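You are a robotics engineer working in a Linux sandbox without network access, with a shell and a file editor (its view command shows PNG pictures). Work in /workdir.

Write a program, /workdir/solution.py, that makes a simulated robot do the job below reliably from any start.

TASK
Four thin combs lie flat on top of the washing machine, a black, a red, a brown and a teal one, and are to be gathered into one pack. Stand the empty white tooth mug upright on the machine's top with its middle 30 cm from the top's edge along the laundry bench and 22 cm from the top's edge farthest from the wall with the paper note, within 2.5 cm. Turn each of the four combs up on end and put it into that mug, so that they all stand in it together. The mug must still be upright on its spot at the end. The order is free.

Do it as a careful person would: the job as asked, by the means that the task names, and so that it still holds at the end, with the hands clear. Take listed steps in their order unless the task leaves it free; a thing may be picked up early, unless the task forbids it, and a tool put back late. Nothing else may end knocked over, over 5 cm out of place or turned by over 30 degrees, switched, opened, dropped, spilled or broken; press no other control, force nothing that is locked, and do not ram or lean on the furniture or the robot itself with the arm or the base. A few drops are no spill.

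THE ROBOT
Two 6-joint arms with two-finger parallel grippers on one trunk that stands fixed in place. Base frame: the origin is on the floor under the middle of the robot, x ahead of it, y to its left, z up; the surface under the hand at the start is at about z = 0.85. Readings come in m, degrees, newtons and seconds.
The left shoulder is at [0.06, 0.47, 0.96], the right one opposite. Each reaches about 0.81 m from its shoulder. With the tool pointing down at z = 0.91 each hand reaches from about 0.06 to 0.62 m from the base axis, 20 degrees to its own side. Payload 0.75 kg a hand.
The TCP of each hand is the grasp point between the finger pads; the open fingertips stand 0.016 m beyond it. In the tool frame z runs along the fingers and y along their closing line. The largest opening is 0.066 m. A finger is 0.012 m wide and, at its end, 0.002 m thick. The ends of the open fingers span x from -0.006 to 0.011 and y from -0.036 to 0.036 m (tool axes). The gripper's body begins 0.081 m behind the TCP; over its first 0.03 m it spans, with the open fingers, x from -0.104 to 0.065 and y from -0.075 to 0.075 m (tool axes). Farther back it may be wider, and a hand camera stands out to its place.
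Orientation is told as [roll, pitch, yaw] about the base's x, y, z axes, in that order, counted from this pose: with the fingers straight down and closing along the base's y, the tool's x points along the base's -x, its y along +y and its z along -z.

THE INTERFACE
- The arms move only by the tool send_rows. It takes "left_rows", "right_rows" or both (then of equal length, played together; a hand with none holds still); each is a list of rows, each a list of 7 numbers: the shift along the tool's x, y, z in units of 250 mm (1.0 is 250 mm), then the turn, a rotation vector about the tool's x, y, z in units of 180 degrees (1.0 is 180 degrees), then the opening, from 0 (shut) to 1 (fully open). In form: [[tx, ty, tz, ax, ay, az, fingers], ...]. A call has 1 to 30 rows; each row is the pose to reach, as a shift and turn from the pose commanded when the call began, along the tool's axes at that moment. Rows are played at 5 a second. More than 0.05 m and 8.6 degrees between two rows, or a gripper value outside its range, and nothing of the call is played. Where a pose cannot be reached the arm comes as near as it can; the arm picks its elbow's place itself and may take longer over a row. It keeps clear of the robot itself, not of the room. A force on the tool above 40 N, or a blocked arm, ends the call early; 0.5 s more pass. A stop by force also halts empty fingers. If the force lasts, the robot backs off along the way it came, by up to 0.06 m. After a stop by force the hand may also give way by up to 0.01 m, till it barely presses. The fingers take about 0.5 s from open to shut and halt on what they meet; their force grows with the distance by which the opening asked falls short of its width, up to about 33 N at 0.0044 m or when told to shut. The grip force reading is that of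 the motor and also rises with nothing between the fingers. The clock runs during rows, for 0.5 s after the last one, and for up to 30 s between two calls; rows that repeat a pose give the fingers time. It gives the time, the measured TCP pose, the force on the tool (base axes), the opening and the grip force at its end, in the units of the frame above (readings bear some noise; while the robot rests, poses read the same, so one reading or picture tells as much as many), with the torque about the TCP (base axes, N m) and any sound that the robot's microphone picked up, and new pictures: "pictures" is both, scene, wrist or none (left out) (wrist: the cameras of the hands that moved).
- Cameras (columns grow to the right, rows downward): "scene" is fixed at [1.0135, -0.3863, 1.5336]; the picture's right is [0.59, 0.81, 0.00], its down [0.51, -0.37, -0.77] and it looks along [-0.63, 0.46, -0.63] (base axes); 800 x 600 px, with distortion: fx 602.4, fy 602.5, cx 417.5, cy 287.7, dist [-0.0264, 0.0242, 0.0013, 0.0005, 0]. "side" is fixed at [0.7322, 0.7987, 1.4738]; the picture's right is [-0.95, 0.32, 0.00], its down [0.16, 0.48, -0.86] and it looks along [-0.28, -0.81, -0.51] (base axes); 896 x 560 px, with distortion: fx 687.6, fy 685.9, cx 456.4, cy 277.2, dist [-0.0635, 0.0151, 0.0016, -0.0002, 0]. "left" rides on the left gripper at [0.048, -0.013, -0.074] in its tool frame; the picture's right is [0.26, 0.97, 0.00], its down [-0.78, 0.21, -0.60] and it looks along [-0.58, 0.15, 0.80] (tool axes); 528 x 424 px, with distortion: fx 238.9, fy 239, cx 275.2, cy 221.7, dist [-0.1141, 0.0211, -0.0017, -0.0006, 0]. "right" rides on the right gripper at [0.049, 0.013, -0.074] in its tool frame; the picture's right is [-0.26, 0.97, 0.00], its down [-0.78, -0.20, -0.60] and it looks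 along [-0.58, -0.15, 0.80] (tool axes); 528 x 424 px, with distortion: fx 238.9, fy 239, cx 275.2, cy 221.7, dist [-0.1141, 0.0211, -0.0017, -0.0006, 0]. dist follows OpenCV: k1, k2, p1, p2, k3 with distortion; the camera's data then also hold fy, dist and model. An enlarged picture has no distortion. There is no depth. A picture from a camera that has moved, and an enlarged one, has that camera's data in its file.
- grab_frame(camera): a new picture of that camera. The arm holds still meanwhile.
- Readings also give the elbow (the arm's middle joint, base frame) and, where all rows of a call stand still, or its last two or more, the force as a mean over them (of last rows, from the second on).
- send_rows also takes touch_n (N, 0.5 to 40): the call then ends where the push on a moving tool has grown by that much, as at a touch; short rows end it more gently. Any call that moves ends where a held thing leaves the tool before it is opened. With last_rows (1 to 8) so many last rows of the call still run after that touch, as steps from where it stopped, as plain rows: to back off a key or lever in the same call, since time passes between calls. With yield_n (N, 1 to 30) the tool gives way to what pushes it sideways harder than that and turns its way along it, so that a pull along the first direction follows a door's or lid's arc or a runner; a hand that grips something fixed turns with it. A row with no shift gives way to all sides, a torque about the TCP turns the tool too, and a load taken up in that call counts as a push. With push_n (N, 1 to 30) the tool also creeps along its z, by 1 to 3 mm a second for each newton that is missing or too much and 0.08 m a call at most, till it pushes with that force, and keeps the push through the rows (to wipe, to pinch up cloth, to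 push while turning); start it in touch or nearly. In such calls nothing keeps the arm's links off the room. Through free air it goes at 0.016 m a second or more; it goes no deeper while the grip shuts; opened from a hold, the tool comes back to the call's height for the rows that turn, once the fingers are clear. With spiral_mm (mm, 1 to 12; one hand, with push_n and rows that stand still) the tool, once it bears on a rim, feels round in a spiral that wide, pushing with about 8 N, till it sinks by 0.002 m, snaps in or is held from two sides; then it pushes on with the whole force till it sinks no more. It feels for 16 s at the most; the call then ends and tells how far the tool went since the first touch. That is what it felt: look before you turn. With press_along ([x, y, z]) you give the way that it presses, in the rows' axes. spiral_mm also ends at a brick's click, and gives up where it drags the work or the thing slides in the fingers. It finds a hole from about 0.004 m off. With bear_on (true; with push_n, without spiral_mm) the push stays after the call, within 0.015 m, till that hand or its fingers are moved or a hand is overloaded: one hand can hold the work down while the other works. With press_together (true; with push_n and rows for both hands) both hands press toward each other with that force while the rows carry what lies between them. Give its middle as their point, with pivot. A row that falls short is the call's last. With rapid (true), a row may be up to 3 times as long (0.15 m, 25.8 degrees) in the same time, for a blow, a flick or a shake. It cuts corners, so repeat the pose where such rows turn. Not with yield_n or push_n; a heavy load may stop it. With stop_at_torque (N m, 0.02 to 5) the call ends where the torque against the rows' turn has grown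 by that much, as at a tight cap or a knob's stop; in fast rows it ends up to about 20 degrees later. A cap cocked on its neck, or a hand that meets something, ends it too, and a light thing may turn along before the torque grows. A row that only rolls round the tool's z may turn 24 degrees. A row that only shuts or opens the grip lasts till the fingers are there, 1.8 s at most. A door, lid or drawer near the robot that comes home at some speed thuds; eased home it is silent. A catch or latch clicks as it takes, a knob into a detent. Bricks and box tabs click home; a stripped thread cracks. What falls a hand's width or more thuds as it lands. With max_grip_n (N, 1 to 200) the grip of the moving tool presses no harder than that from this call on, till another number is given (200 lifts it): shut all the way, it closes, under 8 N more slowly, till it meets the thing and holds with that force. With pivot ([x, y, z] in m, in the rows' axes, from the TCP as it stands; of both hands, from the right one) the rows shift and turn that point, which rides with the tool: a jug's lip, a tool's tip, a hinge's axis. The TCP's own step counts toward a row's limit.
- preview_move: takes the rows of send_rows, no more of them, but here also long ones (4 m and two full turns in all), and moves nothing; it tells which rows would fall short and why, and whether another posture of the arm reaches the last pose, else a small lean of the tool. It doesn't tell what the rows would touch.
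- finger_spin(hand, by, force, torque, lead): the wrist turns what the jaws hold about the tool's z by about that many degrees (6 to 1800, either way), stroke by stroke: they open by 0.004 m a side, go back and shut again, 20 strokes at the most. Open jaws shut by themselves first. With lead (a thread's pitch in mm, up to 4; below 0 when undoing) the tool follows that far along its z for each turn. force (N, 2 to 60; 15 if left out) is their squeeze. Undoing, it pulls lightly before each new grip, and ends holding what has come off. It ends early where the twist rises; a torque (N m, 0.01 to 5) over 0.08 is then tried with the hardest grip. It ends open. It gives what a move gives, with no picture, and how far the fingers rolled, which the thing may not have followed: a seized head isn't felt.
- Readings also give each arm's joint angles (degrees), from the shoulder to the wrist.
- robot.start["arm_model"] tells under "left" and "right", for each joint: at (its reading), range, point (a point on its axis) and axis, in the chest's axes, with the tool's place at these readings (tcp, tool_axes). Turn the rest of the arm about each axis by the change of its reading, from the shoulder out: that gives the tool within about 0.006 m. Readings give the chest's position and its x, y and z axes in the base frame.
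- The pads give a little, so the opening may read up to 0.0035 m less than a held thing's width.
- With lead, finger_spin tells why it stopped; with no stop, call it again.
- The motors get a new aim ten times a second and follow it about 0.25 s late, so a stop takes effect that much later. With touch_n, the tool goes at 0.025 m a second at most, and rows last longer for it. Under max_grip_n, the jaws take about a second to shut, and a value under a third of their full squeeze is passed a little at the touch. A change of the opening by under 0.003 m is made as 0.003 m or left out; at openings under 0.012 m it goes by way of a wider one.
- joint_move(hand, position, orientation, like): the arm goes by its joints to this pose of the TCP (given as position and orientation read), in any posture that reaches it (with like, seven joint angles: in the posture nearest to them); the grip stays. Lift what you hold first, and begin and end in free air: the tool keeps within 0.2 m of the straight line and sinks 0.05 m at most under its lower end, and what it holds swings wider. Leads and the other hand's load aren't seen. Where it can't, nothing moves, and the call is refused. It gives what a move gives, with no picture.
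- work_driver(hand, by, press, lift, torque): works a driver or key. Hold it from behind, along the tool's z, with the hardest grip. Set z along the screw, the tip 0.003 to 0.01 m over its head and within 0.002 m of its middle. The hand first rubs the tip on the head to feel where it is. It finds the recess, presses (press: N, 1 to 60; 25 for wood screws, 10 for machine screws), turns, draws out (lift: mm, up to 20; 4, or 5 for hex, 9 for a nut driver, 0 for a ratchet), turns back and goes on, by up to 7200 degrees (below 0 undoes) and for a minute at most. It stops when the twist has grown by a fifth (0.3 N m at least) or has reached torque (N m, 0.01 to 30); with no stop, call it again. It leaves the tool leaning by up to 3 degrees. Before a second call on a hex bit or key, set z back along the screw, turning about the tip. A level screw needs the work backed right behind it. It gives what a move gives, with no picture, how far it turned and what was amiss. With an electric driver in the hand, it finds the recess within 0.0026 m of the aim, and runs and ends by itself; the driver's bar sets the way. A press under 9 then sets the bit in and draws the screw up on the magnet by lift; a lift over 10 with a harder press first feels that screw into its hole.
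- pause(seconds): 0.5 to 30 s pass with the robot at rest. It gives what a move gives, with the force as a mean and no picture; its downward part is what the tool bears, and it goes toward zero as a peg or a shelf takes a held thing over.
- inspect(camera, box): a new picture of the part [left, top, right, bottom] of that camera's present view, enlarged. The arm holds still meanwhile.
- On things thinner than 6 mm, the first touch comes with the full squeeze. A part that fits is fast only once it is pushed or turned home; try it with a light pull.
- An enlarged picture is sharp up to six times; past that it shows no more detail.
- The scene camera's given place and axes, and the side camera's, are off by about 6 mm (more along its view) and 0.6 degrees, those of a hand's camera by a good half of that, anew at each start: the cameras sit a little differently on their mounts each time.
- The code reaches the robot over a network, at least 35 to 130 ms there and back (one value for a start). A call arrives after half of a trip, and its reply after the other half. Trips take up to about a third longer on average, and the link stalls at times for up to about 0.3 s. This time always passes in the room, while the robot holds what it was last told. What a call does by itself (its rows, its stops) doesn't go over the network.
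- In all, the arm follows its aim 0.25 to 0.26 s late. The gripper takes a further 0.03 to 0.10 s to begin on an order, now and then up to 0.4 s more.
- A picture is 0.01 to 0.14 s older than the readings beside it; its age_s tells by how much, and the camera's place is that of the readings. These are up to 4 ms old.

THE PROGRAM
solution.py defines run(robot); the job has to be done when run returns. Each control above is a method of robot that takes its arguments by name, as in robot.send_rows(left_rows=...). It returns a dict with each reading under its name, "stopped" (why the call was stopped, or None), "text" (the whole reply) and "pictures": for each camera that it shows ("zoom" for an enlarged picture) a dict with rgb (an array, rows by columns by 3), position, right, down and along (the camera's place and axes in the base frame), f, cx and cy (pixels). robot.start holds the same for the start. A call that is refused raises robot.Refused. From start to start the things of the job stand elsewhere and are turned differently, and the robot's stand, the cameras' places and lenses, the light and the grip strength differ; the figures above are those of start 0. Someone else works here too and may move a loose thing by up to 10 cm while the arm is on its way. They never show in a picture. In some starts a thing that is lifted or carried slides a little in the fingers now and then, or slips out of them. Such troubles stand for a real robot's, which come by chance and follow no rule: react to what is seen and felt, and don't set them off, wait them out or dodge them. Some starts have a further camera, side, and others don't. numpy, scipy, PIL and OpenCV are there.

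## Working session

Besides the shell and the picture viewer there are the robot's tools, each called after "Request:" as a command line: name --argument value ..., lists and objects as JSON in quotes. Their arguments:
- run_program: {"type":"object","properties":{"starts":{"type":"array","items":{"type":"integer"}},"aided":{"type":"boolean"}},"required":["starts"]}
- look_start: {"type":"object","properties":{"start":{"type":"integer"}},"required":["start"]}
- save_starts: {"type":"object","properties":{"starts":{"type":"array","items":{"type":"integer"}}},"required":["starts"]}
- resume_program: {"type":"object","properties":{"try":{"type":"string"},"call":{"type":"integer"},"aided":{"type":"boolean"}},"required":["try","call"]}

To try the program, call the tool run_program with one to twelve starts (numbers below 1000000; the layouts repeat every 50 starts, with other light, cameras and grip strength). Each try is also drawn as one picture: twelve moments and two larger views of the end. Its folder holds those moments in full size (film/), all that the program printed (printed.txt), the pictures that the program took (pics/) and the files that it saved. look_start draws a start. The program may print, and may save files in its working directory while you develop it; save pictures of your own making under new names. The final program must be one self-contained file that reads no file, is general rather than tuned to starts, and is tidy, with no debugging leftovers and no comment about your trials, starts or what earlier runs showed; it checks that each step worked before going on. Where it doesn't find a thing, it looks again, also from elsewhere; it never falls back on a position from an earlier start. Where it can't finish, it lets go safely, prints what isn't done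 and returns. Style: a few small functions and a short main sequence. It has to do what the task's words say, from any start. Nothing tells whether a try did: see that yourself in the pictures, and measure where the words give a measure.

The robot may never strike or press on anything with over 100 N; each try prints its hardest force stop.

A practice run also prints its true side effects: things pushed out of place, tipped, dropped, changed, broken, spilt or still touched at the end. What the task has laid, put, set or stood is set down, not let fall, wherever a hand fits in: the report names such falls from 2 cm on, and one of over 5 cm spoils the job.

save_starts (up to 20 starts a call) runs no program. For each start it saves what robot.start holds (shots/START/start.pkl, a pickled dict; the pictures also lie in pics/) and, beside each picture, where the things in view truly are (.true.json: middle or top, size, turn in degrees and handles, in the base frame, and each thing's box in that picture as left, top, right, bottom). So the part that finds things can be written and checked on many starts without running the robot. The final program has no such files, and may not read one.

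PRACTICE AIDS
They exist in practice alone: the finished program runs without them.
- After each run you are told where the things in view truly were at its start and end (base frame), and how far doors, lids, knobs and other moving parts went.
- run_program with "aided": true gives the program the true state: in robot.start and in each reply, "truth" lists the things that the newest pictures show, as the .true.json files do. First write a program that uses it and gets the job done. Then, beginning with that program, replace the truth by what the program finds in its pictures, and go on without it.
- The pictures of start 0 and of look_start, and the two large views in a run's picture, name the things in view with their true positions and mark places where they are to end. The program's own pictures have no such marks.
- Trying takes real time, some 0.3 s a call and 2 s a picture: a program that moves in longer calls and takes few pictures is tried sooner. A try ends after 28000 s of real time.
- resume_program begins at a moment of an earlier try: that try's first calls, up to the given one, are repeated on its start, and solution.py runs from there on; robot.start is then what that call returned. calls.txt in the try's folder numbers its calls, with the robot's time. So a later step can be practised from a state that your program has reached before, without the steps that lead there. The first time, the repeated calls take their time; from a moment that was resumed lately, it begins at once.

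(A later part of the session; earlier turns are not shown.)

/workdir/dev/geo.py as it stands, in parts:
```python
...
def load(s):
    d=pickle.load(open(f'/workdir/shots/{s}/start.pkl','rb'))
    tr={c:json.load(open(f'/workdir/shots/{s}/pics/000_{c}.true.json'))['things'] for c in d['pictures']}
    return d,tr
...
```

View /workdir/runs/006_start0/film.png

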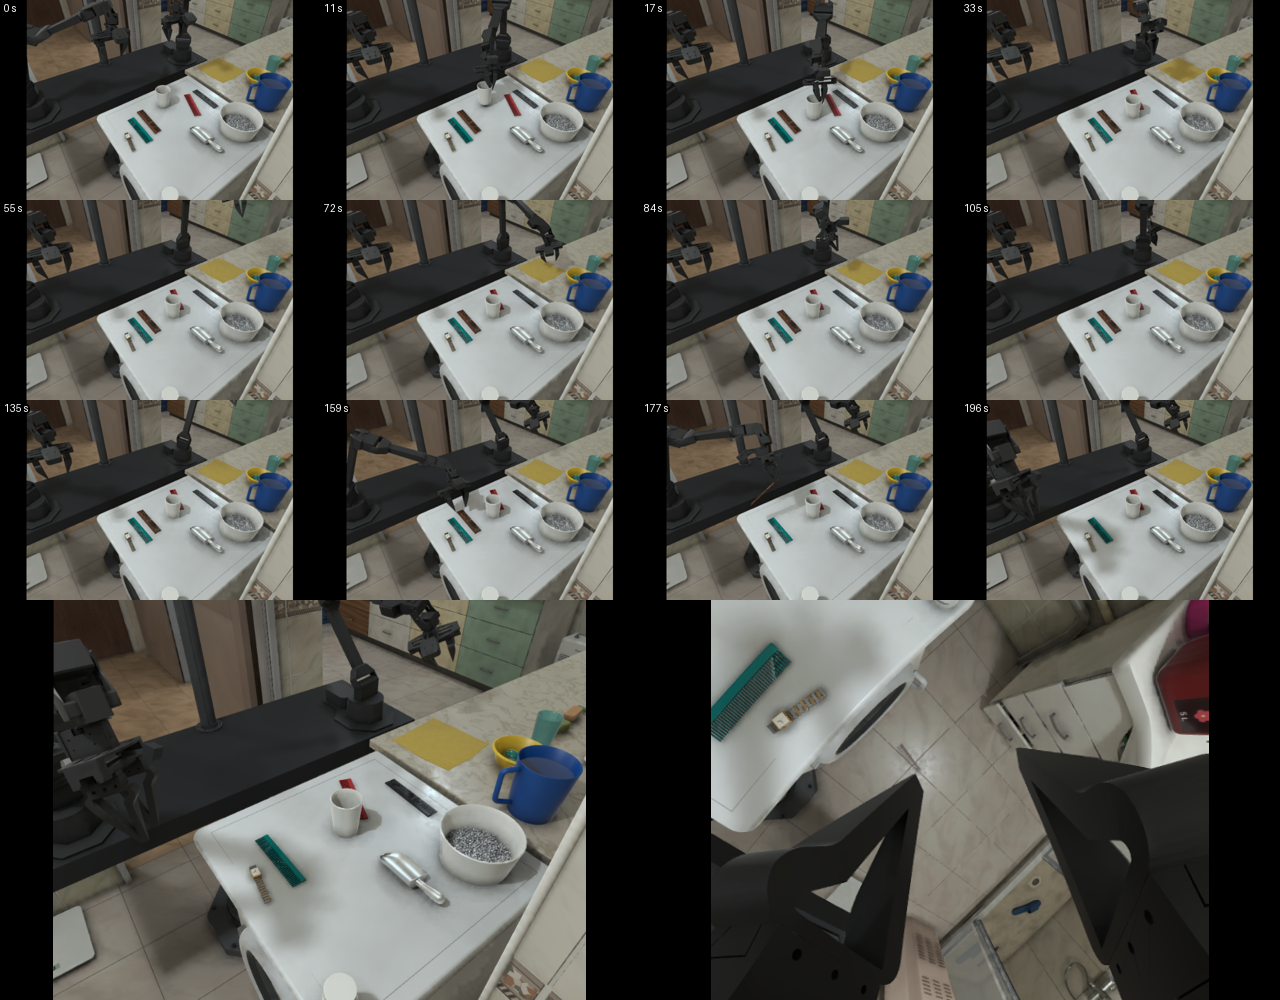

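```bash
cd /workdir; cat > dev/p_motion.py <<'E'
import numpy as np
import cv2
from scipy.optimize import least_squares
from scipy.spatial.transform import Rotation

UP = np.array([0.0, 0.0, 1.0])
TOOL_DOWN = np.diag([-1.0, 1.0, -1.0])
TOOL_AHEAD = np.array([[0.0, 0.0, 1.0], [0.0, 1.0, 0.0], [-1.0, 0.0, 0.0]])
MAX_OPENING = 0.066


def euler(axes, *angles):
    return Rotation.from_euler(axes, angles if len(angles) > 1 else angles[0], degrees=True).as_matrix()


def turned(rotvec):
    return cv2.Rodrigues(np.asarray(rotvec, float))[0]


def rotvec(matrix):
    return Rotation.from_matrix(matrix).as_rotvec()


def along(heading):
    return np.array([np.cos(np.radians(heading)), np.sin(np.radians(heading)), 0.0])


def tool_axes(heading, tilt, rolled=False):
    """Fingers swung from straight down by tilt toward heading; rolled puts the camera on top."""
    return euler("ZY", heading, -tilt) @ TOOL_DOWN @ euler("z", 180 * rolled)


class Arm:
    """One arm, moved by its joints with their friction lag fed forward."""

    def __init__(self, robot, hand):
        self.robot, self.hand = robot, hand
        self.side = 1 if hand == "left" else -1
        model = robot.start["arm_model"][hand]
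        points = np.array(model["point"] + [model["tcp"]])[[1, 3, 5, 7]]
        self.shoulder = points[0] + robot.start["chest position"]
        self.links = np.linalg.norm(np.diff(points, axis=0), axis=1)
        self.lag = np.outer([-1, 1], [0.1, 0.7, 0.7, 0.6, 0.4, 0.5])
        self.opening = MAX_OPENING
        self.read(robot.start)
        self.command = self.p, self.R

    def read(self, reply):
        self.p = np.array(reply[self.hand + "_position"])
        self.R = euler("xyz", *reply[self.hand + "_orientation"]) @ TOOL_DOWN
        self.width = reply[self.hand + "_gripper_width"]
        self.q = self.joints(self.p, self.R)
        self.reply = reply

    def joints(self, p, R):
        """Azimuth, upper arm's elevation, elbow's bend and the three wrist angles."""
        upper, fore, hand = self.links
        wrist = p - hand * R[:, 2] - self.shoulder
        far = min(np.linalg.norm(wrist), upper + fore - 1e-4)
        azimuth = np.degrees(np.arctan2(wrist[1], wrist[0]))
        rise = np.degrees(np.arctan2(wrist[2], np.hypot(*wrist[:2]))
                          + np.arccos((far ** 2 + upper ** 2 - fore ** 2) / (2 * far * upper)))
        bend = np.degrees(np.arccos((far ** 2 - upper ** 2 - fore ** 2) / (2 * upper * fore)))
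        rest = euler("ZY", azimuth, bend - rise).T @ R @ TOOL_AHEAD.T
        return np.r_[azimuth, rise, bend, Rotation.from_matrix(rest).as_euler("XYX", degrees=True)]

    def pose(self, q):
        upper, fore = euler("ZY", q[0], -q[1]), euler("ZY", q[0], q[2] - q[1])
        R = fore @ euler("XYX", *q[3:]) @ TOOL_AHEAD
        return self.shoulder + np.c_[upper[:, 0], fore[:, 0], R[:, 2]] @ self.links, R

    def slack(self, p, R):
        """Degrees that the pose lies inside the joints' comfortable range."""
        q = self.joints(p, R)
        return min(q[2] - 16, 140 - q[2], 130 - abs(q[3]), q[4] - 8, 122 - q[4], 172 - abs(q[5]))

    def play(self, poses, opening, look):
        p0, R0 = self.command
        rows = [[*map(float, R0.T @ (p - p0) / 0.25), *map(float, rotvec(R0.T @ R) / np.pi),
                 float(opening / MAX_OPENING)] for p, R in poses]
        reply = self.robot.send_rows(**{self.hand + "_rows": rows}, pictures="wrist" if look else "none")
        self.read(reply)
        self.opening, self.command = opening, poses[-1]
        astray = (np.linalg.norm(self.p - self.command[0]) > 0.04
                  or np.linalg.norm(rotvec(self.R.T @ self.command[1])) > 0.12)
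        if reply["stopped"] or astray:
            self.command = self.p, self.R
            return False
        return True

    def move(self, p, R, step=0.03, opening=None, look=False, free=True):
        """Go to a pose; False if the arm was stopped. With free, nothing is met on the way."""
        opening = self.opening if opening is None else opening
        start, goal = self.q, self.joints(p, R)
        way = (goal > start).astype(int)
        lag = np.where(abs(goal - start) > 0.04, self.lag[way, range(6)], self.joints(*self.command) - start)
        fine = [self.pose(start + lag + t * (goal - start)) for t in np.linspace(0, 1, 9)]
        count = max(max(np.linalg.norm(b[0] - a[0]) / step, np.linalg.norm(rotvec(a[1].T @ b[1])) / 0.13)
                    for a, b in zip(fine, fine[1:]))
        poses = [self.pose(start + lag + t * (goal - start)) for t in np.linspace(0, 1, int(8 * count) + 2)]
        for first in range(0, len(poses), 20):
            if not self.play(poses[first:first + 20], opening, look and first + 20 >= len(poses)):
                return False
        if free:
            for j in np.flatnonzero((self.q - start) * (2 * way - 1) > 0.15):
                self.lag[way[j], j] = goal[j] + lag[j] - self.q[j]
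        return True

    def grip(self, opening, look=False):
        return self.play([self.command] * 3, opening, look)
E
cat > dev/exp_util.py <<'E'

import pickle
LOG=[]
_play=Arm.play; _move=Arm.move
def move(self,p,R,tag='',**kw):
    p=np.array(p,float); ok=_move(self,p,R,**kw); r=self.reply; h=self.hand
    print(tag,h[0],'t',r['time_s'],np.round(self.p,3),'e',np.round((self.p-p)*1000,1),np.round(np.degrees(rotvec(self.R@R.T)),1),'Fz',r[h+'_ft_force'][2],'w',self.width,'sl %.0f'%self.slack(p,R),r['stopped'] or '',flush=True)
    LOG.append((tag,h,r)); return ok
Arm.move=move
def save(): pickle.dump(LOG,open('log.pkl','wb'))
def things(r,name): return [a for a in r['truth'] if a['name']==name]
def near(r,name,p): return min(things(r,name),key=lambda t:np.linalg.norm(np.array(t['centre'])-p))
def brief(t): return (t['centre'],t['yaw'],t['tilt'],t['foot_top_z'])
def pic(A,tag,cam=None):
    r=A.robot.grab_frame(camera=cam or A.hand); LOG.append((tag,A.hand,r)); return r
def zoom(A,tag,cam,box):
    r=A.robot.inspect(camera=cam,box=box); LOG.append((tag,A.hand,r)); return r
E
cat > dev/e3.py <<'E'
def run(robot):
    try: run2(robot)
    finally: save()
def run2(robot):
    LOG.append(('start','',robot.start))
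    cs=sorted(things(robot.start,'comb'),key=lambda t:t['centre'][1]); m=things(robot.start,'tooth mug')[0]
    goal=np.array(things(robot.start,'washing machine top')[0]['top'])+[-0.12,-0.11,0]
    L=Arm(robot,'left');Rr=Arm(robot,'right')
    Rr.move([0.27,-0.33,1.13],tool_axes(0,0),tag='park')
    A=L; h=-20; R=tool_axes(h,42)
    for i in range(2):
        M=np.array(m['centre']);M[2]=0.948
        side=along(h+90)*0.030
        G=M+side-UP*0.006-along(h)*0.004
        A.move(G+UP*0.06-along(h)*0.03,R,opening=0.04,tag='mug hover',look=True); m=things(A.reply,'tooth mug')[0]
        if np.linalg.norm(np.array(m['centre'])[:2]-M[:2])<0.003: break
    A.move(G,R,tag='mug down',step=0.015,look=True)
    A.grip(0); z=A.p[2]
    A.move(A.p+UP*0.02,R,tag='lift',step=0.01)
    T=goal+side-along(h)*0.004;T[2]=z
    A.move(T+UP*0.02,R,tag='carry',step=0.02)
    A.move(T-UP*0.002,R,tag='set',step=0.008,free=False)
    A.grip(0.04)
    A.move(A.p+UP*0.09-along(h)*0.04,R,tag='away',look=True); m=things(A.reply,'tooth mug')[0]; print(brief(m),goal)
    for k,(A,c) in enumerate([(L,cs[2]),(L,cs[3]),(Rr,cs[1]),(Rr,cs[0])]):
        s=A.side
        if k==2: L.move([0.27,0.33,1.13],tool_axes(0,0),tag='park')
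        for i in range(2):
            yaw=(c['yaw']+90)%180-90; u=along(yaw)
            R=tool_axes(yaw,30); P=np.array(c['centre'])-0.055*u; P[2]=0.85
            T=P-R[:,2]*0.016+[0,0,0.005]
            A.move(T+UP*0.14,R,tag='high',opening=0.05)
            A.move(T+UP*0.055,R,tag='hover',look=True); c2=near(A.reply,'comb',np.array(c['centre']))
            if c2['centre']==c['centre']: break
            c=c2
        A.move(T+UP*0.02,R,tag='low',look=True)
        for dz in (0,0.003,0.006,0.009,0.012):
            A.move(T-UP*dz,R,step=0.008,tag='down',free=False)
            if A.p[2]-(T[2]-dz)>0.0018: break
        A.grip(0); print('width',A.width,A.reply['stopped'])
        A.move(A.p+UP*0.04,R,step=0.015,tag='lift',look=True)
        if A.width<0.02: continue
        M=np.array(m['centre'])
        S=np.array([M[0]-0.10,s*0.16,1.08])
        A.move(S,tool_axes(0,30),tag='up')
        A.move(S,tool_axes(0,50,True),tag='roll',look=True)
        R=tool_axes(0,56,True)
        A.move([M[0]-0.09,M[1],1.10],R,tag='view',look=True)
        A.move([M[0]-0.02,M[1],1.11],R,tag='over',look=True); t=near(A.reply,'comb',A.p-UP*0.06); print(brief(t))
        u=along(t['yaw'])*np.cos(np.radians(t['tilt']))
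        if u[0]<0: u=-u
        tip=np.array(t['centre'])-UP*0.083-0.083*u*np.sign(A.p[0]+0.012-t['centre'][0])
        print('tip',tip)
        want=np.array([M[0]+0.004-0.005*k,M[1],0.96]); A.move(A.p+want-tip,R,tag='aimed',look=True); print(brief(near(A.reply,'comb',A.p-UP*0.06)))
        p=A.p
        A.move(p-UP*0.05,R,tag='half',step=0.012,look=True); print(brief(near(A.reply,'comb',A.p-UP*0.06)))
        A.move(p-UP*0.098,R,tag='in',step=0.012,look=True); print(brief(near(A.reply,'comb',A.p-UP*0.06)),[brief(t) for t in things(A.reply,'tooth mug')])
        A.grip(0.046)
        A.move(A.p-along(0)*0.05+UP*0.04,R,tag='back',step=0.015,look=True); print([brief(t) for t in things(A.reply,'comb') if t['tilt']>5]); m=things(A.reply,'tooth mug')[0]; print(brief(m))
        A.move(S,tool_axes(0,50,True),tag='out')
        A.move(S,tool_axes(0,30),tag='unroll')
    pic(A,'end','side'); r=pic(A,'end','scene'); b=things(r,'tooth mug')[0]['box']; cx,cy=(b[0]+b[2])//2,(b[1]+b[3])//2-20
    zoom(A,'end','scene',[cx-90,cy-70,cx+90,cy+70])
E
cat dev/p_motion.py dev/exp_util.py dev/e3.py > solution.py; cd dev; python3 - <<'E'
from p_motion import *
from geo import load
import pickle
class R_: pass
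r=R_(); r.start=load(0)[0]
for h in('left','right'):
    A=Arm(r,h); print(A.links,A.shoulder,np.round(A.q,1),r.start[h+'_joint angles'],A.pose(A.q)[0]-A.p,np.abs(A.pose(A.q)[1]-A.R).max())
    for p,R in [([0.38,A.side*0.16,1.08],tool_axes(0,30)),([0.38,A.side*0.16,1.08],tool_axes(0,50,True)),([0.46,0.05,1.11],tool_axes(0,56,True)),([0.48,0.05,0.99],tool_axes(0,56,True))]:
        print(np.round(A.joints(np.array(p),R),1),A.slack(np.array(p),R))
E
```

```text
[0.30590686 0.29998308 0.19971054] [0.0598 0.4701 0.96  ] [-49.1  79.8  65.6  -0.  104.8 -49. ] [49.1, -1.1, 0.0, 76.9, 0.1, 104.8, 49.0] [-1.11022302e-16  5.55111512e-17  2.22044605e-16] 2.49366499671666e-16
[-54.6  74.8  75.2  25.3  72.8 -58.6] 49.212742246661975
[-61.7  79.3  89.3  49.8  62.  100.9] 50.6998244447113
[-60.8  53.6  50.6  51.3  68.  109.9] 34.62110097113535
[-58.8  48.2  64.9  59.8  55.1  92.7] 47.07808678992911
[0.30585255 0.2999801  0.19971775] [ 0.0598 -0.4699  0.96  ] [6.010e+01 6.120e+01 4.060e+01 1.000e-01 1.113e+02 6.010e+01] [60.1, 17.6, 0.0, 51.8, 0.1, 111.4, 60.0] [ 0.00000000e+00  1.38777878e-16 -2.22044605e-16] 3.929690774173711e-16
[ 54.6  74.8  75.2 -25.3  72.8  58.6] 49.216832146650475
[  61.7   79.3   89.3  -49.8   62.  -100.9] 50.672312741347994
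[  65.7   25.7    2.1  -49.3   84.9 -123. ] -13.917822880150709
[  63.9   24.    20.7  -52.1   70.6 -108.1] 4.6850897082368625
```

Request:
run_program --starts '[0,5,10]' --aided true

```text
start 0: the program crashed; ended at 117 s after 62 calls; force stops 0; side effects: none; picture: runs/007_start0/film.png
truly, at the start (base frame, m): tooth mug middle [0.392, 0.061, 0.899], turned 72.0 degrees; washing machine top top [0.6, 0.16, 0.85], turned -90.0 degrees; comb middle [0.465, -0.12, 0.852], turned 0.0 degrees; comb middle [0.444, -0.06, 0.852], turned 179.0 degrees; comb middle [0.478, 0.181, 0.852], turned -23.0 degrees; comb middle [0.484, 0.268, 0.852], turned 178.0 degrees; wristwatch middle [0.498, -0.187, 0.855], turned 170.0 degrees
truly, at the end (base frame, m): tooth mug middle [0.524, 0.076, 0.899], turned 89.0 degrees; washing machine top top [0.6, 0.16, 0.85], turned -90.0 degrees; comb middle [0.514, -0.003, 0.855], turned -175.0 degrees; comb middle [0.424, 0.008, 0.852], turned 18.0 degrees; comb middle [0.48, 0.175, 0.852], turned -19.0 degrees; comb middle [0.486, 0.262, 0.852], turned -179.0 degrees; wristwatch middle [0.498, -0.187, 0.855], turned 170.0 degrees; cleaning cloth middle [0.337, 0.558, 0.851], its own corners [[0.221, 0.667, 0.851], [0.227, 0.449, 0.851], [0.447, 0.454, 0.851], [0.441, 0.672, 0.851]], 100% lying open; soda scoop middle [0.68, 0.075, 0.867], turned 0.0 degrees; cream jar lid middle [0.8, -0.208, 0.927], turned -90.0 degrees; cream jar middle [0.8, -0.208, 0.89], turned -90.0 degrees
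2.9 w 0.0458 sl 50 
unroll r t 78.6 [ 0.38  -0.159  1.082] e [2.8 1.2 2.1] [ 0.7  0.1 -0.9] Fz -5.4 w 0.0458 sl 49 
high r t 80.0 [ 0.399 -0.12   1.006] e [-3.2  0.3 -3.1] [ 0.2  0.7 -0.3] Fz 4.4 w 0.0498 sl 56 
hover r t 81.4 [ 0.401 -0.119  0.925] e [-1.4  0.8  0.7] [-0.1  0.1  0.2] Fz 5.0 w 0.0498 sl 43 
low r t 82.7 [ 0.401 -0.12   0.888] e [-0.7  0.3 -0.8] [-0.1 -0.   0.1] Fz 5.1 w 0.0498 sl 39 
down r t 84.1 [ 0.402 -0.119  0.871] e [0.4 1.3 1.8] [ 0.  -0.1  0. ] Fz 8.1 w 0.0493 sl 36 
width 0.033 None
lift r t 87.1 [ 0.404 -0.118  0.908] e [ 0.9  0.  -2.3] [-0.3 -0.   0.4] Fz -8.2 w 0.033 sl 42 
up r t 89.1 [ 0.396 -0.16   1.082] e [-0.1  0.2  2.3] [ 0.3 -0.2 -0.2] Fz -7.0 w 0.033 sl 50 
roll r t 95.5 [ 0.396 -0.161  1.083] e [ 0.5 -1.1  2.7] [ 0.6 -0.5 -0. ] Fz 2.6 w 0.033 sl 52 
view r t 98.8 [0.402 0.055 1.091] e [-4.5 -7.2 -9.2] [-1.2  0.1  0.5] Fz -2.7 w 0.033 sl -14 
over r t 100.2 [0.461 0.032 1.099] e [-14.8 -29.9 -11.4] [ 0.1 -0.4  0.7] Fz 2.0 w 0.033 sl -14 
([0.475, 0.025, 1.031], -159.0, 84, [0.948, 1.115])
tip [0.48309962 0.02810915 0.948     ]
aimed r t 101.4 [0.451 0.037 1.062] e [-12.1 -28.6 -48.7] [-2.8  2.  -0.6] Fz -4.4 w 0.033 sl -14 
([0.461, 0.027, 0.995], -154.0, 81, [0.912, 1.079])
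half r t 103.2 [0.452 0.038 1.004] e [ 0.7  0.6 -7.9] [-2.4  0.4  0.7] Fz 2.7 w 0.033 sl 18 
([0.464, 0.026, 0.938], -150.0, 82, [0.854, 1.022])
in r t 104.9 [0.465 0.031 0.996] e [14.4 -6.5 31.9] [ 0.1 -4.3  0.1] Fz 26.6 w 0.0332 sl 25 
([0.473, 0.022, 0.935], -177.0, 76, [0.854, 1.016]) [([0.523, 0.076, 0.899], 88.0, 0, [0.85, 0.948])]
back r t 108.1 [0.4   0.029 0.98 ] e [-0.4 -6.8 -6.4] [-1.4 -0.  -1.4] Fz -1.5 w 0.046 sl 32 
[]
([0.524, 0.076, 0.899], 89.0, 0, [0.85, 0.948])
out r t 110.5 [ 0.397 -0.16   1.088] e [1.3 0.4 8.1] [ 0.4 -0.6  0.7] Fz 2.1 w 0.046 sl 52 
unroll r t 117.1 [ 0.401 -0.151  1.087] e [4.8 8.8 7.1] [ 0.7 -0.8  0.6] Fz -3.9 w 0.046 sl 50 
Traceback (most recent call last):
  File "solution.py", line 129, in run
    try: run2(robot)
         ~~~~^^^^^^^
  File "solution.py", line 189, in run2
    pic(A,'end','side'); r=pic(A,'end','scene'); b=things(r,'tooth mug')[0]['box']; cx,cy=(b[0]+b[2])//2,(b[1]+b[3])//2-20
                                                   ~~~~~~~~~~~~~~~~~~~~~~~~^^^^^^^
KeyError: 'box'

start 5: the program crashed; ended at 176 s after 92 calls; force stops 0; side effects: none; picture: runs/007_start5/film.png
truly, at the start (base frame, m): tooth mug middle [0.404, 0.0, 0.899], turned -90.0 degrees; washing machine top top [0.6, 0.11, 0.85], turned -90.0 degrees; comb middle [0.488, -0.174, 0.852], turned -3.0 degrees; comb middle [0.47, -0.087, 0.852], turned 7.0 degrees; comb middle [0.418, 0.141, 0.852], turned 170.0 degrees; comb middle [0.438, 0.254, 0.852], turned 5.0 degrees; wristwatch middle [0.497, -0.237, 0.855], turned 170.0 degrees; washing machine soap drawer middle [0.377, -0.158, 0.742], slid to 0.0 (shut 0.0, open 0.2)
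truly, at the end (base frame, m): tooth mug middle [0.483, -0.007, 0.899], turned -66.0 degrees; washing machine top top [0.6, 0.11, 0.85], turned -90.0 degrees; comb middle [0.491, -0.009, 0.934], turned 177.0 degrees; comb middle [0.495, -0.008, 0.934], turned 180.0 degrees; comb middle [0.505, -0.008, 0.934], turned 0.0 degrees; comb middle [0.5, -0.008, 0.934], turned 180.0 degrees; wristwatch middle [0.497, -0.237, 0.855], turned 170.0 degrees; washing machine soap drawer middle [0.377, -0.158, 0.742], slid to 0.0 (shut 0.0, open 0.2); cleaning cloth middle [0.337, 0.508, 0.851], its own corners [[0.221, 0.617, 0.851], [0.227, 0.399, 0.851], [0.447, 0.404, 0.851], [0.441, 0.622, 0.851]], 100% lying open; washing machine program dial middle [0.556, -0.249, 0.748], turned to -0.0 degrees (shut 0.0, open 315.0); soda scoop middle [0.68, 0.025, 0.867], turned 0.0 degrees
truly, parts that move: washing machine soap drawer slides from 0 (shut) to 200 (open) mm: 0 at the start, 0 to 0 on the way, 0 at the end; washing machine program dial turns from 0 (shut) to 315 (open) degrees: -0 at the start, -0 to -0 on the way, -0 at the end
   0.888] e [-0.3  0.4 -0.8] [-0.1  0.1  0.4] Fz 6.0 w 0.05 sl 35 
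down r t 143.0 [ 0.426 -0.17   0.87 ] e [0.6 0.2 1.2] [ 0.2  0.1 -0.2] Fz 9.6 w 0.0502 sl 32 
down r t 144.0 [ 0.426 -0.17   0.87 ] e [0.6 0.4 4.2] [ 0.2 -0.1 -0.3] Fz 11.2 w 0.0505 sl 32 
width 0.0332 None
lift r t 147.1 [ 0.428 -0.171  0.908] e [ 0.2  0.2 -2.3] [ 0.   0.2 -0.1] Fz -8.5 w 0.0329 sl 38 
up r t 149.3 [ 0.382 -0.161  1.082] e [-0.4 -0.9  1.7] [ 0.1 -0.2 -0. ] Fz -7.8 w 0.0329 sl 49 
roll r t 155.7 [ 0.384 -0.161  1.081] e [ 2.1 -1.4  0.7] [ 0.3 -0.2 -0.4] Fz 3.9 w 0.0329 sl 51 
view r t 157.7 [ 0.389 -0.007  1.098] e [-3.1  0.1 -2.1] [-0.5  0.2  0.5] Fz -8.6 w 0.0329 sl 32 
over r t 159.2 [ 0.464 -0.005  1.11 ] e [ 1.9  2.2 -0.1] [ 0.1 -0.3 -0. ] Fz -9.5 w 0.0329 sl 16 
([0.474, -0.007, 1.042], -169.0, 86, [0.958, 1.125])
tip [ 0.46831659 -0.00810474  0.959     ]
aimed r t 160.2 [ 0.466 -0.005  1.11 ] e [-0.4 -1.  -1.3] [-0.3  0.3 -0.1] Fz -11.9 w 0.0329 sl 13 
([0.476, -0.007, 1.041], -166.0, 85, [0.958, 1.125])
half r t 162.2 [ 0.467 -0.004  1.05 ] e [ 1.2  1.2 -9.1] [-0.6  0.5 -0.2] Fz 4.5 w 0.0329 sl 26 
([0.477, -0.006, 0.982], -164.0, 85, [0.899, 1.066])
in r t 163.9 [ 0.466 -0.005  1.014] e [-0.2  0.   2.7] [0.2 0.2 0. ] Fz 2.0 w 0.0329 sl 34 
([0.475, -0.007, 0.946], -175.0, 84, [0.863, 1.029]) [([0.483, -0.007, 0.899], -66.0, 0, [0.85, 0.948])]
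back r t 167.1 [ 0.416 -0.008  1.048] e [ 0.9 -2.6 -3.1] [-0.1  0.3 -0.2] Fz 2.2 w 0.0459 sl 37 
[([0.491, -0.009, 0.934], 177.0, 73, [0.854, 1.014]), ([0.495, -0.008, 0.934], 180.0, 73, [0.854, 1.014]), ([0.505, -0.008, 0.934], 0.0, 73, [0.854, 1.014]), ([0.5, -0.008, 0.934], 180.0, 73, [0.854, 1.014])]
([0.483, -0.007, 0.899], -66.0, 0, [0.85, 0.948])
out r t 169.2 [ 0.382 -0.159  1.087] e [0.5 0.8 7.3] [ 0.9 -0.8  0.3] Fz 4.3 w 0.0459 sl 51 
unroll r t 175.6 [ 0.38  -0.161  1.081] e [-1.9 -1.2  1.3] [-0.3  0.3  0.2] Fz -7.9 w 0.0459 sl 49 
Traceback (most recent call last):
  File "solution.py", line 129, in run
    try: run2(robot)
         ~~~~^^^^^^^
  File "solution.py", line 189, in run2
    pic(A,'end','side'); r=pic(A,'end','scene'); b=things(r,'tooth mug')[0]['box']; cx,cy=(b[0]+b[2])//2,(b[1]+b[3])//2-20
                                                   ~~~~~~~~~~~~~~~~~~~~~~~~^^^^^^^
KeyError: 'box'

start 10: the program crashed; ended at 177 s after 92 calls; force stops 1, the hardest at 50 N; side effects: beaker tipped; picture: runs/007_start10/film.png
truly, at the start (base frame, m): tooth mug middle [0.406, 0.053, 0.899], turned 94.0 degrees; washing machine top top [0.6, 0.16, 0.85], turned -90.0 degrees; comb middle [0.445, -0.134, 0.852], turned 180.0 degrees; comb middle [0.43, -0.062, 0.852], turned 6.0 degrees; comb middle [0.518, 0.149, 0.852], turned 5.0 degrees; comb middle [0.39, 0.319, 0.852], turned 171.0 degrees; wristwatch middle [0.506, -0.187, 0.855], turned 170.0 degrees
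truly, at the end (base frame, m): tooth mug middle [0.493, 0.044, 0.882], turned -84.0 degrees; washing machine top top [0.6, 0.16, 0.85], turned -90.0 degrees; comb middle [0.628, -0.053, 0.852], turned -27.0 degrees; comb middle [0.407, -0.05, 0.852], turned -157.0 degrees; comb middle [0.443, 0.047, 0.859], turned 3.0 degrees; comb middle [0.437, 0.041, 0.863], turned -175.0 degrees; wristwatch middle [0.506, -0.187, 0.855], turned 170.0 degrees; cleaning cloth middle [0.337, 0.558, 0.851], its own corners [[0.221, 0.667, 0.851], [0.227, 0.449, 0.851], [0.447, 0.454, 0.851], [0.441, 0.672, 0.851]], 100% lying open; soda scoop middle [0.68, 0.075, 0.867], turned 0.0 degrees; cream jar lid middle [0.8, -0.208, 0.927], turned -90.0 degrees; cream jar middle [0.8, -0.208, 0.89], turned -90.0 degrees
 
hover r t 141.2 [ 0.382 -0.133  0.924] e [-0.3  0.8  0.3] [0.1 0.1 0.2] Fz 5.6 w 0.0499 sl 42 
low r t 142.3 [ 0.383 -0.134  0.888] e [ 0.7 -0.5 -0.7] [-0.1 -0.1 -0.1] Fz 5.0 w 0.0499 sl 37 
down r t 143.7 [ 0.383 -0.134  0.869] e [ 0.6 -0.3  0.1] [-0.2 -0.1 -0.1] Fz 6.4 w 0.0499 sl 35 
down r t 144.7 [ 0.383 -0.134  0.868] e [0.7 0.1 2.6] [-0.1 -0.4 -0.1] Fz 11.9 w 0.0492 sl 34 
width 0.0328 None
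lift r t 147.7 [ 0.384 -0.133  0.907] e [ 2.   0.2 -0.7] [-0.3  0.1  0.3] Fz -8.8 w 0.0328 sl 40 
up r t 149.7 [ 0.392 -0.16   1.08 ] e [-0.7 -0.4  0.1] [-0.1 -0.1 -0.4] Fz -7.4 w 0.0328 sl 49 
roll r t 156.0 [ 0.392 -0.161  1.081] e [-0.6 -1.4  0.7] [ 0.2 -0.  -0.2] Fz 2.5 w 0.0328 sl 52 
view r t 158.8 [0.402 0.044 1.098] e [-0.6 -0.2 -1.5] [-0.7  0.2  0.4] Fz -8.3 w 0.0328 sl 1 
over r t 160.1 [0.464 0.027 1.097] e [ -9.4 -16.7 -13.2] [-0.   0.3  0.1] Fz -1.7 w 0.0328 sl -14 
([0.479, 0.014, 1.031], 58.0, 87, [0.946, 1.115])
tip [0.48130191 0.01768382 0.948     ]
aimed r t 161.1 [0.456 0.035 1.102] e [ -8.3 -18.2  -7.2] [ 0.7 -0.9  0.8] Fz 1.9 w 0.0328 sl -14 
([0.473, 0.023, 1.044], 70.0, 89, [0.961, 1.128])
half r t 162.9 [0.456 0.033 1.051] e [ 0.5 -2.4 -0.4] [-0.2  0.1 -1.2] Fz 7.4 w 0.0328 sl 9 
([0.476, 0.025, 1.0], 74.0, 89, [0.916, 1.084])
in r t 164.6 [0.458 0.029 1.049] e [ 1.9 -6.  45.1] [ 2.5 -3.5 -0.4] Fz 21.4 w 0.0328 sl 20 
([0.478, 0.025, 1.0], 36.0, 88, [0.916, 1.083]) [([0.493, 0.044, 0.882], -84.0, 86, [0.828, 0.935])]
back r t 167.9 [0.404 0.026 1.01 ] e [ -0.4  -4.8 -47.4] [-7.   2.  -0.4] Fz -2.2 w 0.0458 sl 23 
[([0.443, 0.047, 0.859], 3.0, 15, [0.85, 0.869]), ([0.437, 0.041, 0.863], -175.0, 15, [0.852, 0.873])]
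([0.493, 0.044, 0.882], -84.0, 86, [0.829, 0.935])
out r t 170.2 [ 0.393 -0.158  1.088] e [0.4 1.6 7.5] [ 1.  -0.8  0.4] Fz 3.2 w 0.0458 sl 52 
unroll r t 176.6 [ 0.403 -0.146  1.092] e [ 9.8 14.  12.4] [ 2.1 -1.2  0.3] Fz -7.7 w 0.0458 sl 49 
Traceback (most recent call last):
  File "solution.py", line 129, in run
    try: run2(robot)
         ~~~~^^^^^^^
  File "solution.py", line 189, in run2
    pic(A,'end','side'); r=pic(A,'end','scene'); b=things(r,'tooth mug')[0]['box']; cx,cy=(b[0]+b[2])//2,(b[1]+b[3])//2-20
                                                   ~~~~~~~~~~~~~~~~~~~~~~~~^^^^^^^
KeyError: 'box'
```

```bash
cd /workdir; cut -c1-200 runs/007_start5/printed.txt | grep -v -e '^high' -e '^up' -e '^out' -e '^unroll' -e '^roll' | head -75; grep -e width -e '^down' -e lift runs/007_start0/printed.txt | cut -c1-150; grep -e width -e 'stop' runs/007_start10/printed.txt | cut -c1-250; cd runs/007_start5/pics; ls *left.png *right.png | tr '\n' ' '
```

```text
park r t 2.7 [ 0.27  -0.333  1.129] e [-0.3 -3.1 -0.9] [-0.1  0.1  0.3] Fz 9.2 w 0.0659 sl 19 
mug hover l t 5.3 [0.382 0.041 0.998] e [-0.6  1.5 -3.7] [0.1 0.4 0.5] Fz 5.6 w 0.04 sl 40 
mug hover l t 6.6 [0.35  0.088 0.997] e [ 2.9 -0.1 -4.6] [ 0.5 -0.1 -0.4] Fz 1.8 w 0.04 sl 37 
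mug down l t 8.4 [0.375 0.079 0.943] e [-0.2  1.2  1.3] [ 0.3 -0.1  0.2] Fz 6.2 w 0.04 sl 29 
lift l t 11.2 [0.375 0.08  0.961] e [-0.5  0.7 -0.9] [-0.1  0.2  0.3] Fz -3.3 w 0.0027 sl 31 
carry l t 13.4 [0.486 0.028 0.959] e [-0.7 -1.3 -2.9] [ 0.6  0.5 -0.1] Fz -2.7 w 0.0022 sl 35 
set l t 15.1 [0.49  0.028 0.954] e [ 3.6 -1.7 14.8] [-1.2 -1.2  0.4] Fz 15.8 w 0.0019 sl 32 
away l t 18.2 [0.449 0.041 1.029] e [-2.6 -4.2 -4.7] [ 0.1  0.2 -0.6] Fz -8.4 w 0.04 sl 43 
([0.478, -0.007, 0.899], -61.0, 0, [0.85, 0.948]) [0.48 0.   0.85]
hover l t 21.9 [0.357 0.15  0.929] e [ 1.1 -1.8  4.8] [-0.5 -0.3 -0.1] Fz 6.2 w 0.05 sl 35 
low l t 23.1 [0.355 0.152 0.888] e [-0.8  0.4 -0.9] [-0.3 -0.1 -0.2] Fz 6.1 w 0.05 sl 30 
down l t 24.5 [0.355 0.152 0.871] e [-1.3  0.1  1.7] [-0.1 -0.1  0. ] Fz 10.2 w 0.0505 sl 27 
down l t 25.7 [0.355 0.152 0.87 ] e [-1.1  0.2  4.6] [-0.1 -0.1  0. ] Fz 12.7 w 0.0502 sl 26 
width 0.0329 None
lift l t 28.5 [0.358 0.156 0.909] e [-0.1  2.4 -1.4] [0.2 0.1 0.6] Fz -9.7 w 0.0329 sl 32 
view l t 39.4 [ 0.389 -0.003  1.103] e [1.3 3.7 3.1] [0.1 0.2 0.6] Fz -8.2 w 0.0329 sl 27 
over l t 41.0 [ 0.458 -0.009  1.11 ] e [ 0.4 -2.   0.3] [-0.2 -0.1 -0.3] Fz -8.8 w 0.0329 sl 9 
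([0.475, -0.007, 1.038], 40.0, 87, [0.954, 1.122])
tip [ 0.47832761 -0.0042078   0.955     ]
aimed l t 42.0 [ 0.462 -0.013  1.115] e [ 0.1 -0.9 -0.3] [ 0.4 -0.  -0. ] Fz -10.7 w 0.0329 sl 1 
([0.479, -0.011, 1.043], 31.0, 87, [0.959, 1.126])
half l t 43.9 [ 0.463 -0.014  1.056] e [ 0.4 -1.  -8.6] [0.6 0.5 0. ] Fz 4.8 w 0.0329 sl 18 
([0.478, -0.01, 0.984], 26.0, 86, [0.9, 1.067])
in l t 45.5 [ 0.463 -0.012  1.016] e [ 0.6  0.8 -0.7] [0.1 0.1 0.3] Fz 1.8 w 0.0329 sl 27 
([0.478, -0.008, 0.944], 36.0, 87, [0.86, 1.027]) [([0.478, -0.007, 0.899], -61.0, 0, [0.85, 0.948])]
back l t 48.7 [ 0.413 -0.014  1.059] e [-0.3 -2.9  2.2] [-0.3 -0.5 -0.7] Fz 2.6 w 0.0459 sl 30 
[([0.496, -0.01, 0.931], -10.0, 66, [0.854, 1.007])]
([0.479, -0.007, 0.899], -61.0, 0, [0.85, 0.948])
hover l t 60.7 [0.376 0.249 0.926] e [0.5 0.9 2. ] [-0.3 -0.3  0.1] Fz 6.4 w 0.05 sl 29 
low l t 61.9 [0.374 0.248 0.89 ] e [-1.1 -0.8  0.8] [-0.1  0.4 -0. ] Fz 5.1 w 0.05 sl 26 
down l t 63.5 [0.375 0.247 0.871] e [-0.1 -1.5  2.2] [-0.2  0.1 -0.1] Fz 15.3 w 0.0505 sl 25 
width 0.0329 None
lift l t 66.3 [0.377 0.251 0.908] e [ 0.6  0.7 -2.4] [-0.4  0.1  0.7] Fz -11.0 w 0.0329 sl 28 
view l t 77.2 [ 0.388 -0.008  1.101] e [-0.5 -0.5  1.3] [0.5 0.2 0. ] Fz -6.5 w 0.0329 sl 27 
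over l t 78.7 [ 0.457 -0.007  1.108] e [-2.4  0.3 -2.1] [0.2 0.4 0.1] Fz -8.6 w 0.0329 sl 9 
([0.471, -0.005, 1.034], -143.0, 86, [0.95, 1.118])
tip [ 0.47562393 -0.00151562  0.951     ]
aimed l t 79.8 [ 0.461 -0.013  1.116] e [ 1.7 -1.  -1. ] [-0.1 -0.2  0.2] Fz -10.2 w 0.0329 sl 1 
([0.477, -0.012, 1.042], -135.0, 87, [0.958, 1.126])
half l t 81.7 [ 0.462 -0.015  1.057] e [ 1.8 -2.2 -8.6] [0.2 0.2 0.3] Fz 5.0 w 0.0329 sl 18 
([0.478, -0.013, 0.983], -141.0, 86, [0.9, 1.067])
in l t 83.4 [ 0.461 -0.013  1.018] e [ 0.5  0.2 -0.1] [ 0.1 -0.2  0.3] Fz 2.5 w 0.0329 sl 27 
([0.476, -0.01, 0.944], -137.0, 87, [0.86, 1.028]) [([0.479, -0.007, 0.899], -61.0, 0, [0.85, 0.948])]
back l t 86.6 [ 0.412 -0.013  1.062] e [1.6 0.  3.2] [-0.6 -0.3 -0.4] Fz 2.4 w 0.0459 sl 30 
[([0.497, -0.007, 0.932], 6.0, 68, [0.854, 1.009]), ([0.493, -0.007, 0.932], -174.0, 68, [0.854, 1.009])]
([0.478, -0.008, 0.899], -61.0, 0, [0.85, 0.948])
park l t 97.9 [0.272 0.331 1.13 ] e [2.  1.4 0.5] [-0.7 -0.3  0.8] Fz 6.9 w 0.0459 sl 19 
hover r t 102.6 [ 0.408 -0.092  0.928] e [0.1 3.1 3.7] [ 0.8 -0.5  0.3] Fz 6.0 w 0.05 sl 41 
low r t 103.8 [ 0.405 -0.091  0.889] e [-2.3  3.7  0.3] [0.1 0.2 0.4] Fz 5.8 w 0.05 sl 37 
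down r t 105.2 [ 0.403 -0.092  0.87 ] e [-4.1  2.7  1.2] [ 0.  -0.2  1. ] Fz 9.2 w 0.0502 sl 34 
down r t 106.3 [ 0.404 -0.092  0.87 ] e [-3.8  3.1  4.3] [ 0.1 -0.5  0.5] Fz 8.0 w 0.0505 sl 34 
width 0.0329 None
lift r t 109.1 [ 0.4   -0.092  0.898] e [ -6.   -0.2 -11.7] [-0.6  1.3 -0.2] Fz -8.8 w 0.0329 sl 40 
view r t 119.8 [ 0.387 -0.009  1.099] e [-1.  -1.  -1.3] [-0.4  0.2 -0.2] Fz -7.8 w 0.0329 sl 33 
over r t 121.2 [ 0.454 -0.006  1.11 ] e [-3.7  1.6  0.2] [-0.5 -0.1  0.1] Fz -9.6 w 0.0329 sl 18 
([0.463, -0.008, 1.039], -171.0, 85, [0.956, 1.122])
tip [ 0.45585513 -0.00913164  0.956     ]
aimed r t 122.3 [ 0.471 -0.006  1.112] e [ 0.3 -1.1 -2.2] [-0.1  0.1 -0.4] Fz -9.2 w 0.0329 sl 11 
([0.479, -0.007, 1.041], -176.0, 84, [0.958, 1.124])
half r t 124.1 [ 0.473 -0.005  1.054] e [ 2.2  1.4 -8.4] [-0.2 -0.   0.1] Fz 4.4 w 0.0329 sl 26 
([0.482, -0.007, 0.983], -174.0, 84, [0.9, 1.066])
in r t 125.7 [ 0.47  -0.006  1.023] e [-0.2  0.8  9.1] [ 0.5 -0.4 -0.3] Fz 3.8 w 0.0329 sl 34 
([0.479, -0.007, 0.952], 177.0, 84, [0.87, 1.035]) [([0.482, -0.007, 0.899], -66.0, 0, [0.85, 0.948])]
back r t 129.0 [ 0.42  -0.006  1.055] e [ 0.  -1.3 -5. ] [-1.   0.2  0.5] Fz 2.0 w 0.0459 sl 35 
[([0.493, -0.007, 0.933], -178.0, 70, [0.854, 1.012]), ([0.503, -0.008, 0.933], 0.0, 70, [0.854, 1.012]), ([0.498, -0.008, 0.933], -180.0, 70, [0.854, 1.012])]
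([0.482, -0.007, 0.899], -66.0, 0, [0.85, 0.948])
hover r t 140.4 [ 0.425 -0.172  0.925] e [-0.5 -1.   0.8] [ 0.1 -0.2 -0.2] Fz 5.6 w 0.05 sl 40 
low r t 141.6 [ 0.425 -0.17   0.888] e [-0.3  0.4 -0.8] [-0.1  0.1  0.4] Fz 6.0 w 0.05 sl 35 
down r t 143.0 [ 0.426 -0.17   0.87 ] e [0.6 0.2 1.2] [ 0.2  0.1 -0.2] Fz 9.6 w 0.0502 sl 32 
down r t 144.0 [ 0.426 -0.17   0.87 ] e [0.6 0.4 4.2] [ 0.2 -0.1 -0.3] Fz 11.2 w 0.0505 sl 32 
width 0.0332 None
lift r t 147.1 [ 0.428 -0.171  0.908] e [ 0.2  0.2 -2.3] [ 0.   0.2 -0.1] Fz -8.5 w 0.0329 sl 38 
view r t 157.7 [ 0.389 -0.007  1.098] e [-3.1  0.1 -2.1] [-0.5  0.2  0.5] Fz -8.6 w 0.0329 sl 32 
over r t 159.2 [ 0.464 -0.005  1.11 ] e [ 1.9  2.2 -0.1] [ 0.1 -0.3 -0. ] Fz -9.5 w 0.0329 sl 16 
([0.474, -0.007, 1.042], -169.0, 86, [0.958, 1.125])
lift l t 10.2 [0.398 0.089 0.954] e [ 0.   0.  -8.2] [0.7 0.7 0.2] Fz -10.2 w 0.0071 sl 29 
down l t 22.8 [0.422 0.204 0.873] e [ 2.5 -1.7  4.5] [-0.9 -0.7 -0.1] Fz 12.7 w 0.0504 sl 14 
width 0.0 None
lift l t 25.8 [0.426 0.201 0.916] e [ 1.8 -3.1  1.5] [-0.5 -0.2 -0. ] Fz -9.0 w 0.0 sl 22 
down l t 31.7 [0.424 0.27  0.874] e [3.  0.1 4.9] [-0.4 -0.6  0.4] Fz 11.5 w 0.0502 sl 19 
width 0.0 None
lift l t 34.7 [0.426 0.268 0.914] e [ 2.  -1.8 -0.5] [ 0.3  0.2 -0.2] Fz -9.2 w 0.0 sl 26 
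down r t 45.5 [ 0.379 -0.058  0.871] e [-2.3  1.   2.2] [-0.2 -0.1  0.2] Fz 6.3 w 0.0498 sl 44 
width 0.0328 None
lift r t 48.4 [ 0.374 -0.058  0.899] e [ -4.4  -1.2 -12.3] [-0.9  1.2 -0.4] Fz -8.9 w 0.0328 sl 49 
down r t 84.1 [ 0.402 -0.119  0.871] e [0.4 1.3 1.8] [ 0.  -0.1  0. ] Fz 8.1 w 0.0493 sl 36 
width 0.033 None
lift r t 87.1 [ 0.404 -0.118  0.908] e [ 0.9  0.  -2.3] [-0.3 -0.   0.4] Fz -8.2 w 0.033 sl 42 
width 0.033 None
width 0.0363 stopped in row 3 (left hand): the force on the tool passed its limit at 50 N (the readings are from after the stop); the commanded pose is now the measured one
width 0.0329 None
width 0.0328 None
000_left.png 000_right.png 002_left.png 004_left.png 005_left.png 013_left.png 015_left.png 017_left.png 022_left.png 026_left.png 027_left.png 028_left.png 030_left.png 031_left.png 032_left.png 035_left.png 041_left.png 043_left.png 046_left.png 051_left.png 052_left.png 053_left.png 055_left.png 056_left.png 057_left.png 060_left.png 068_right.png 069_right.png 074_right.png 078_right.png 079_right.png 080_right.png 081_right.png 083_right.png 084_right.png 086_right.png 093_right.png 094_right.png 099_right.png 103_right.png 104_right.png 105_right.png 106_right.png 107_right.png 109_right.png 111_right.png 
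```

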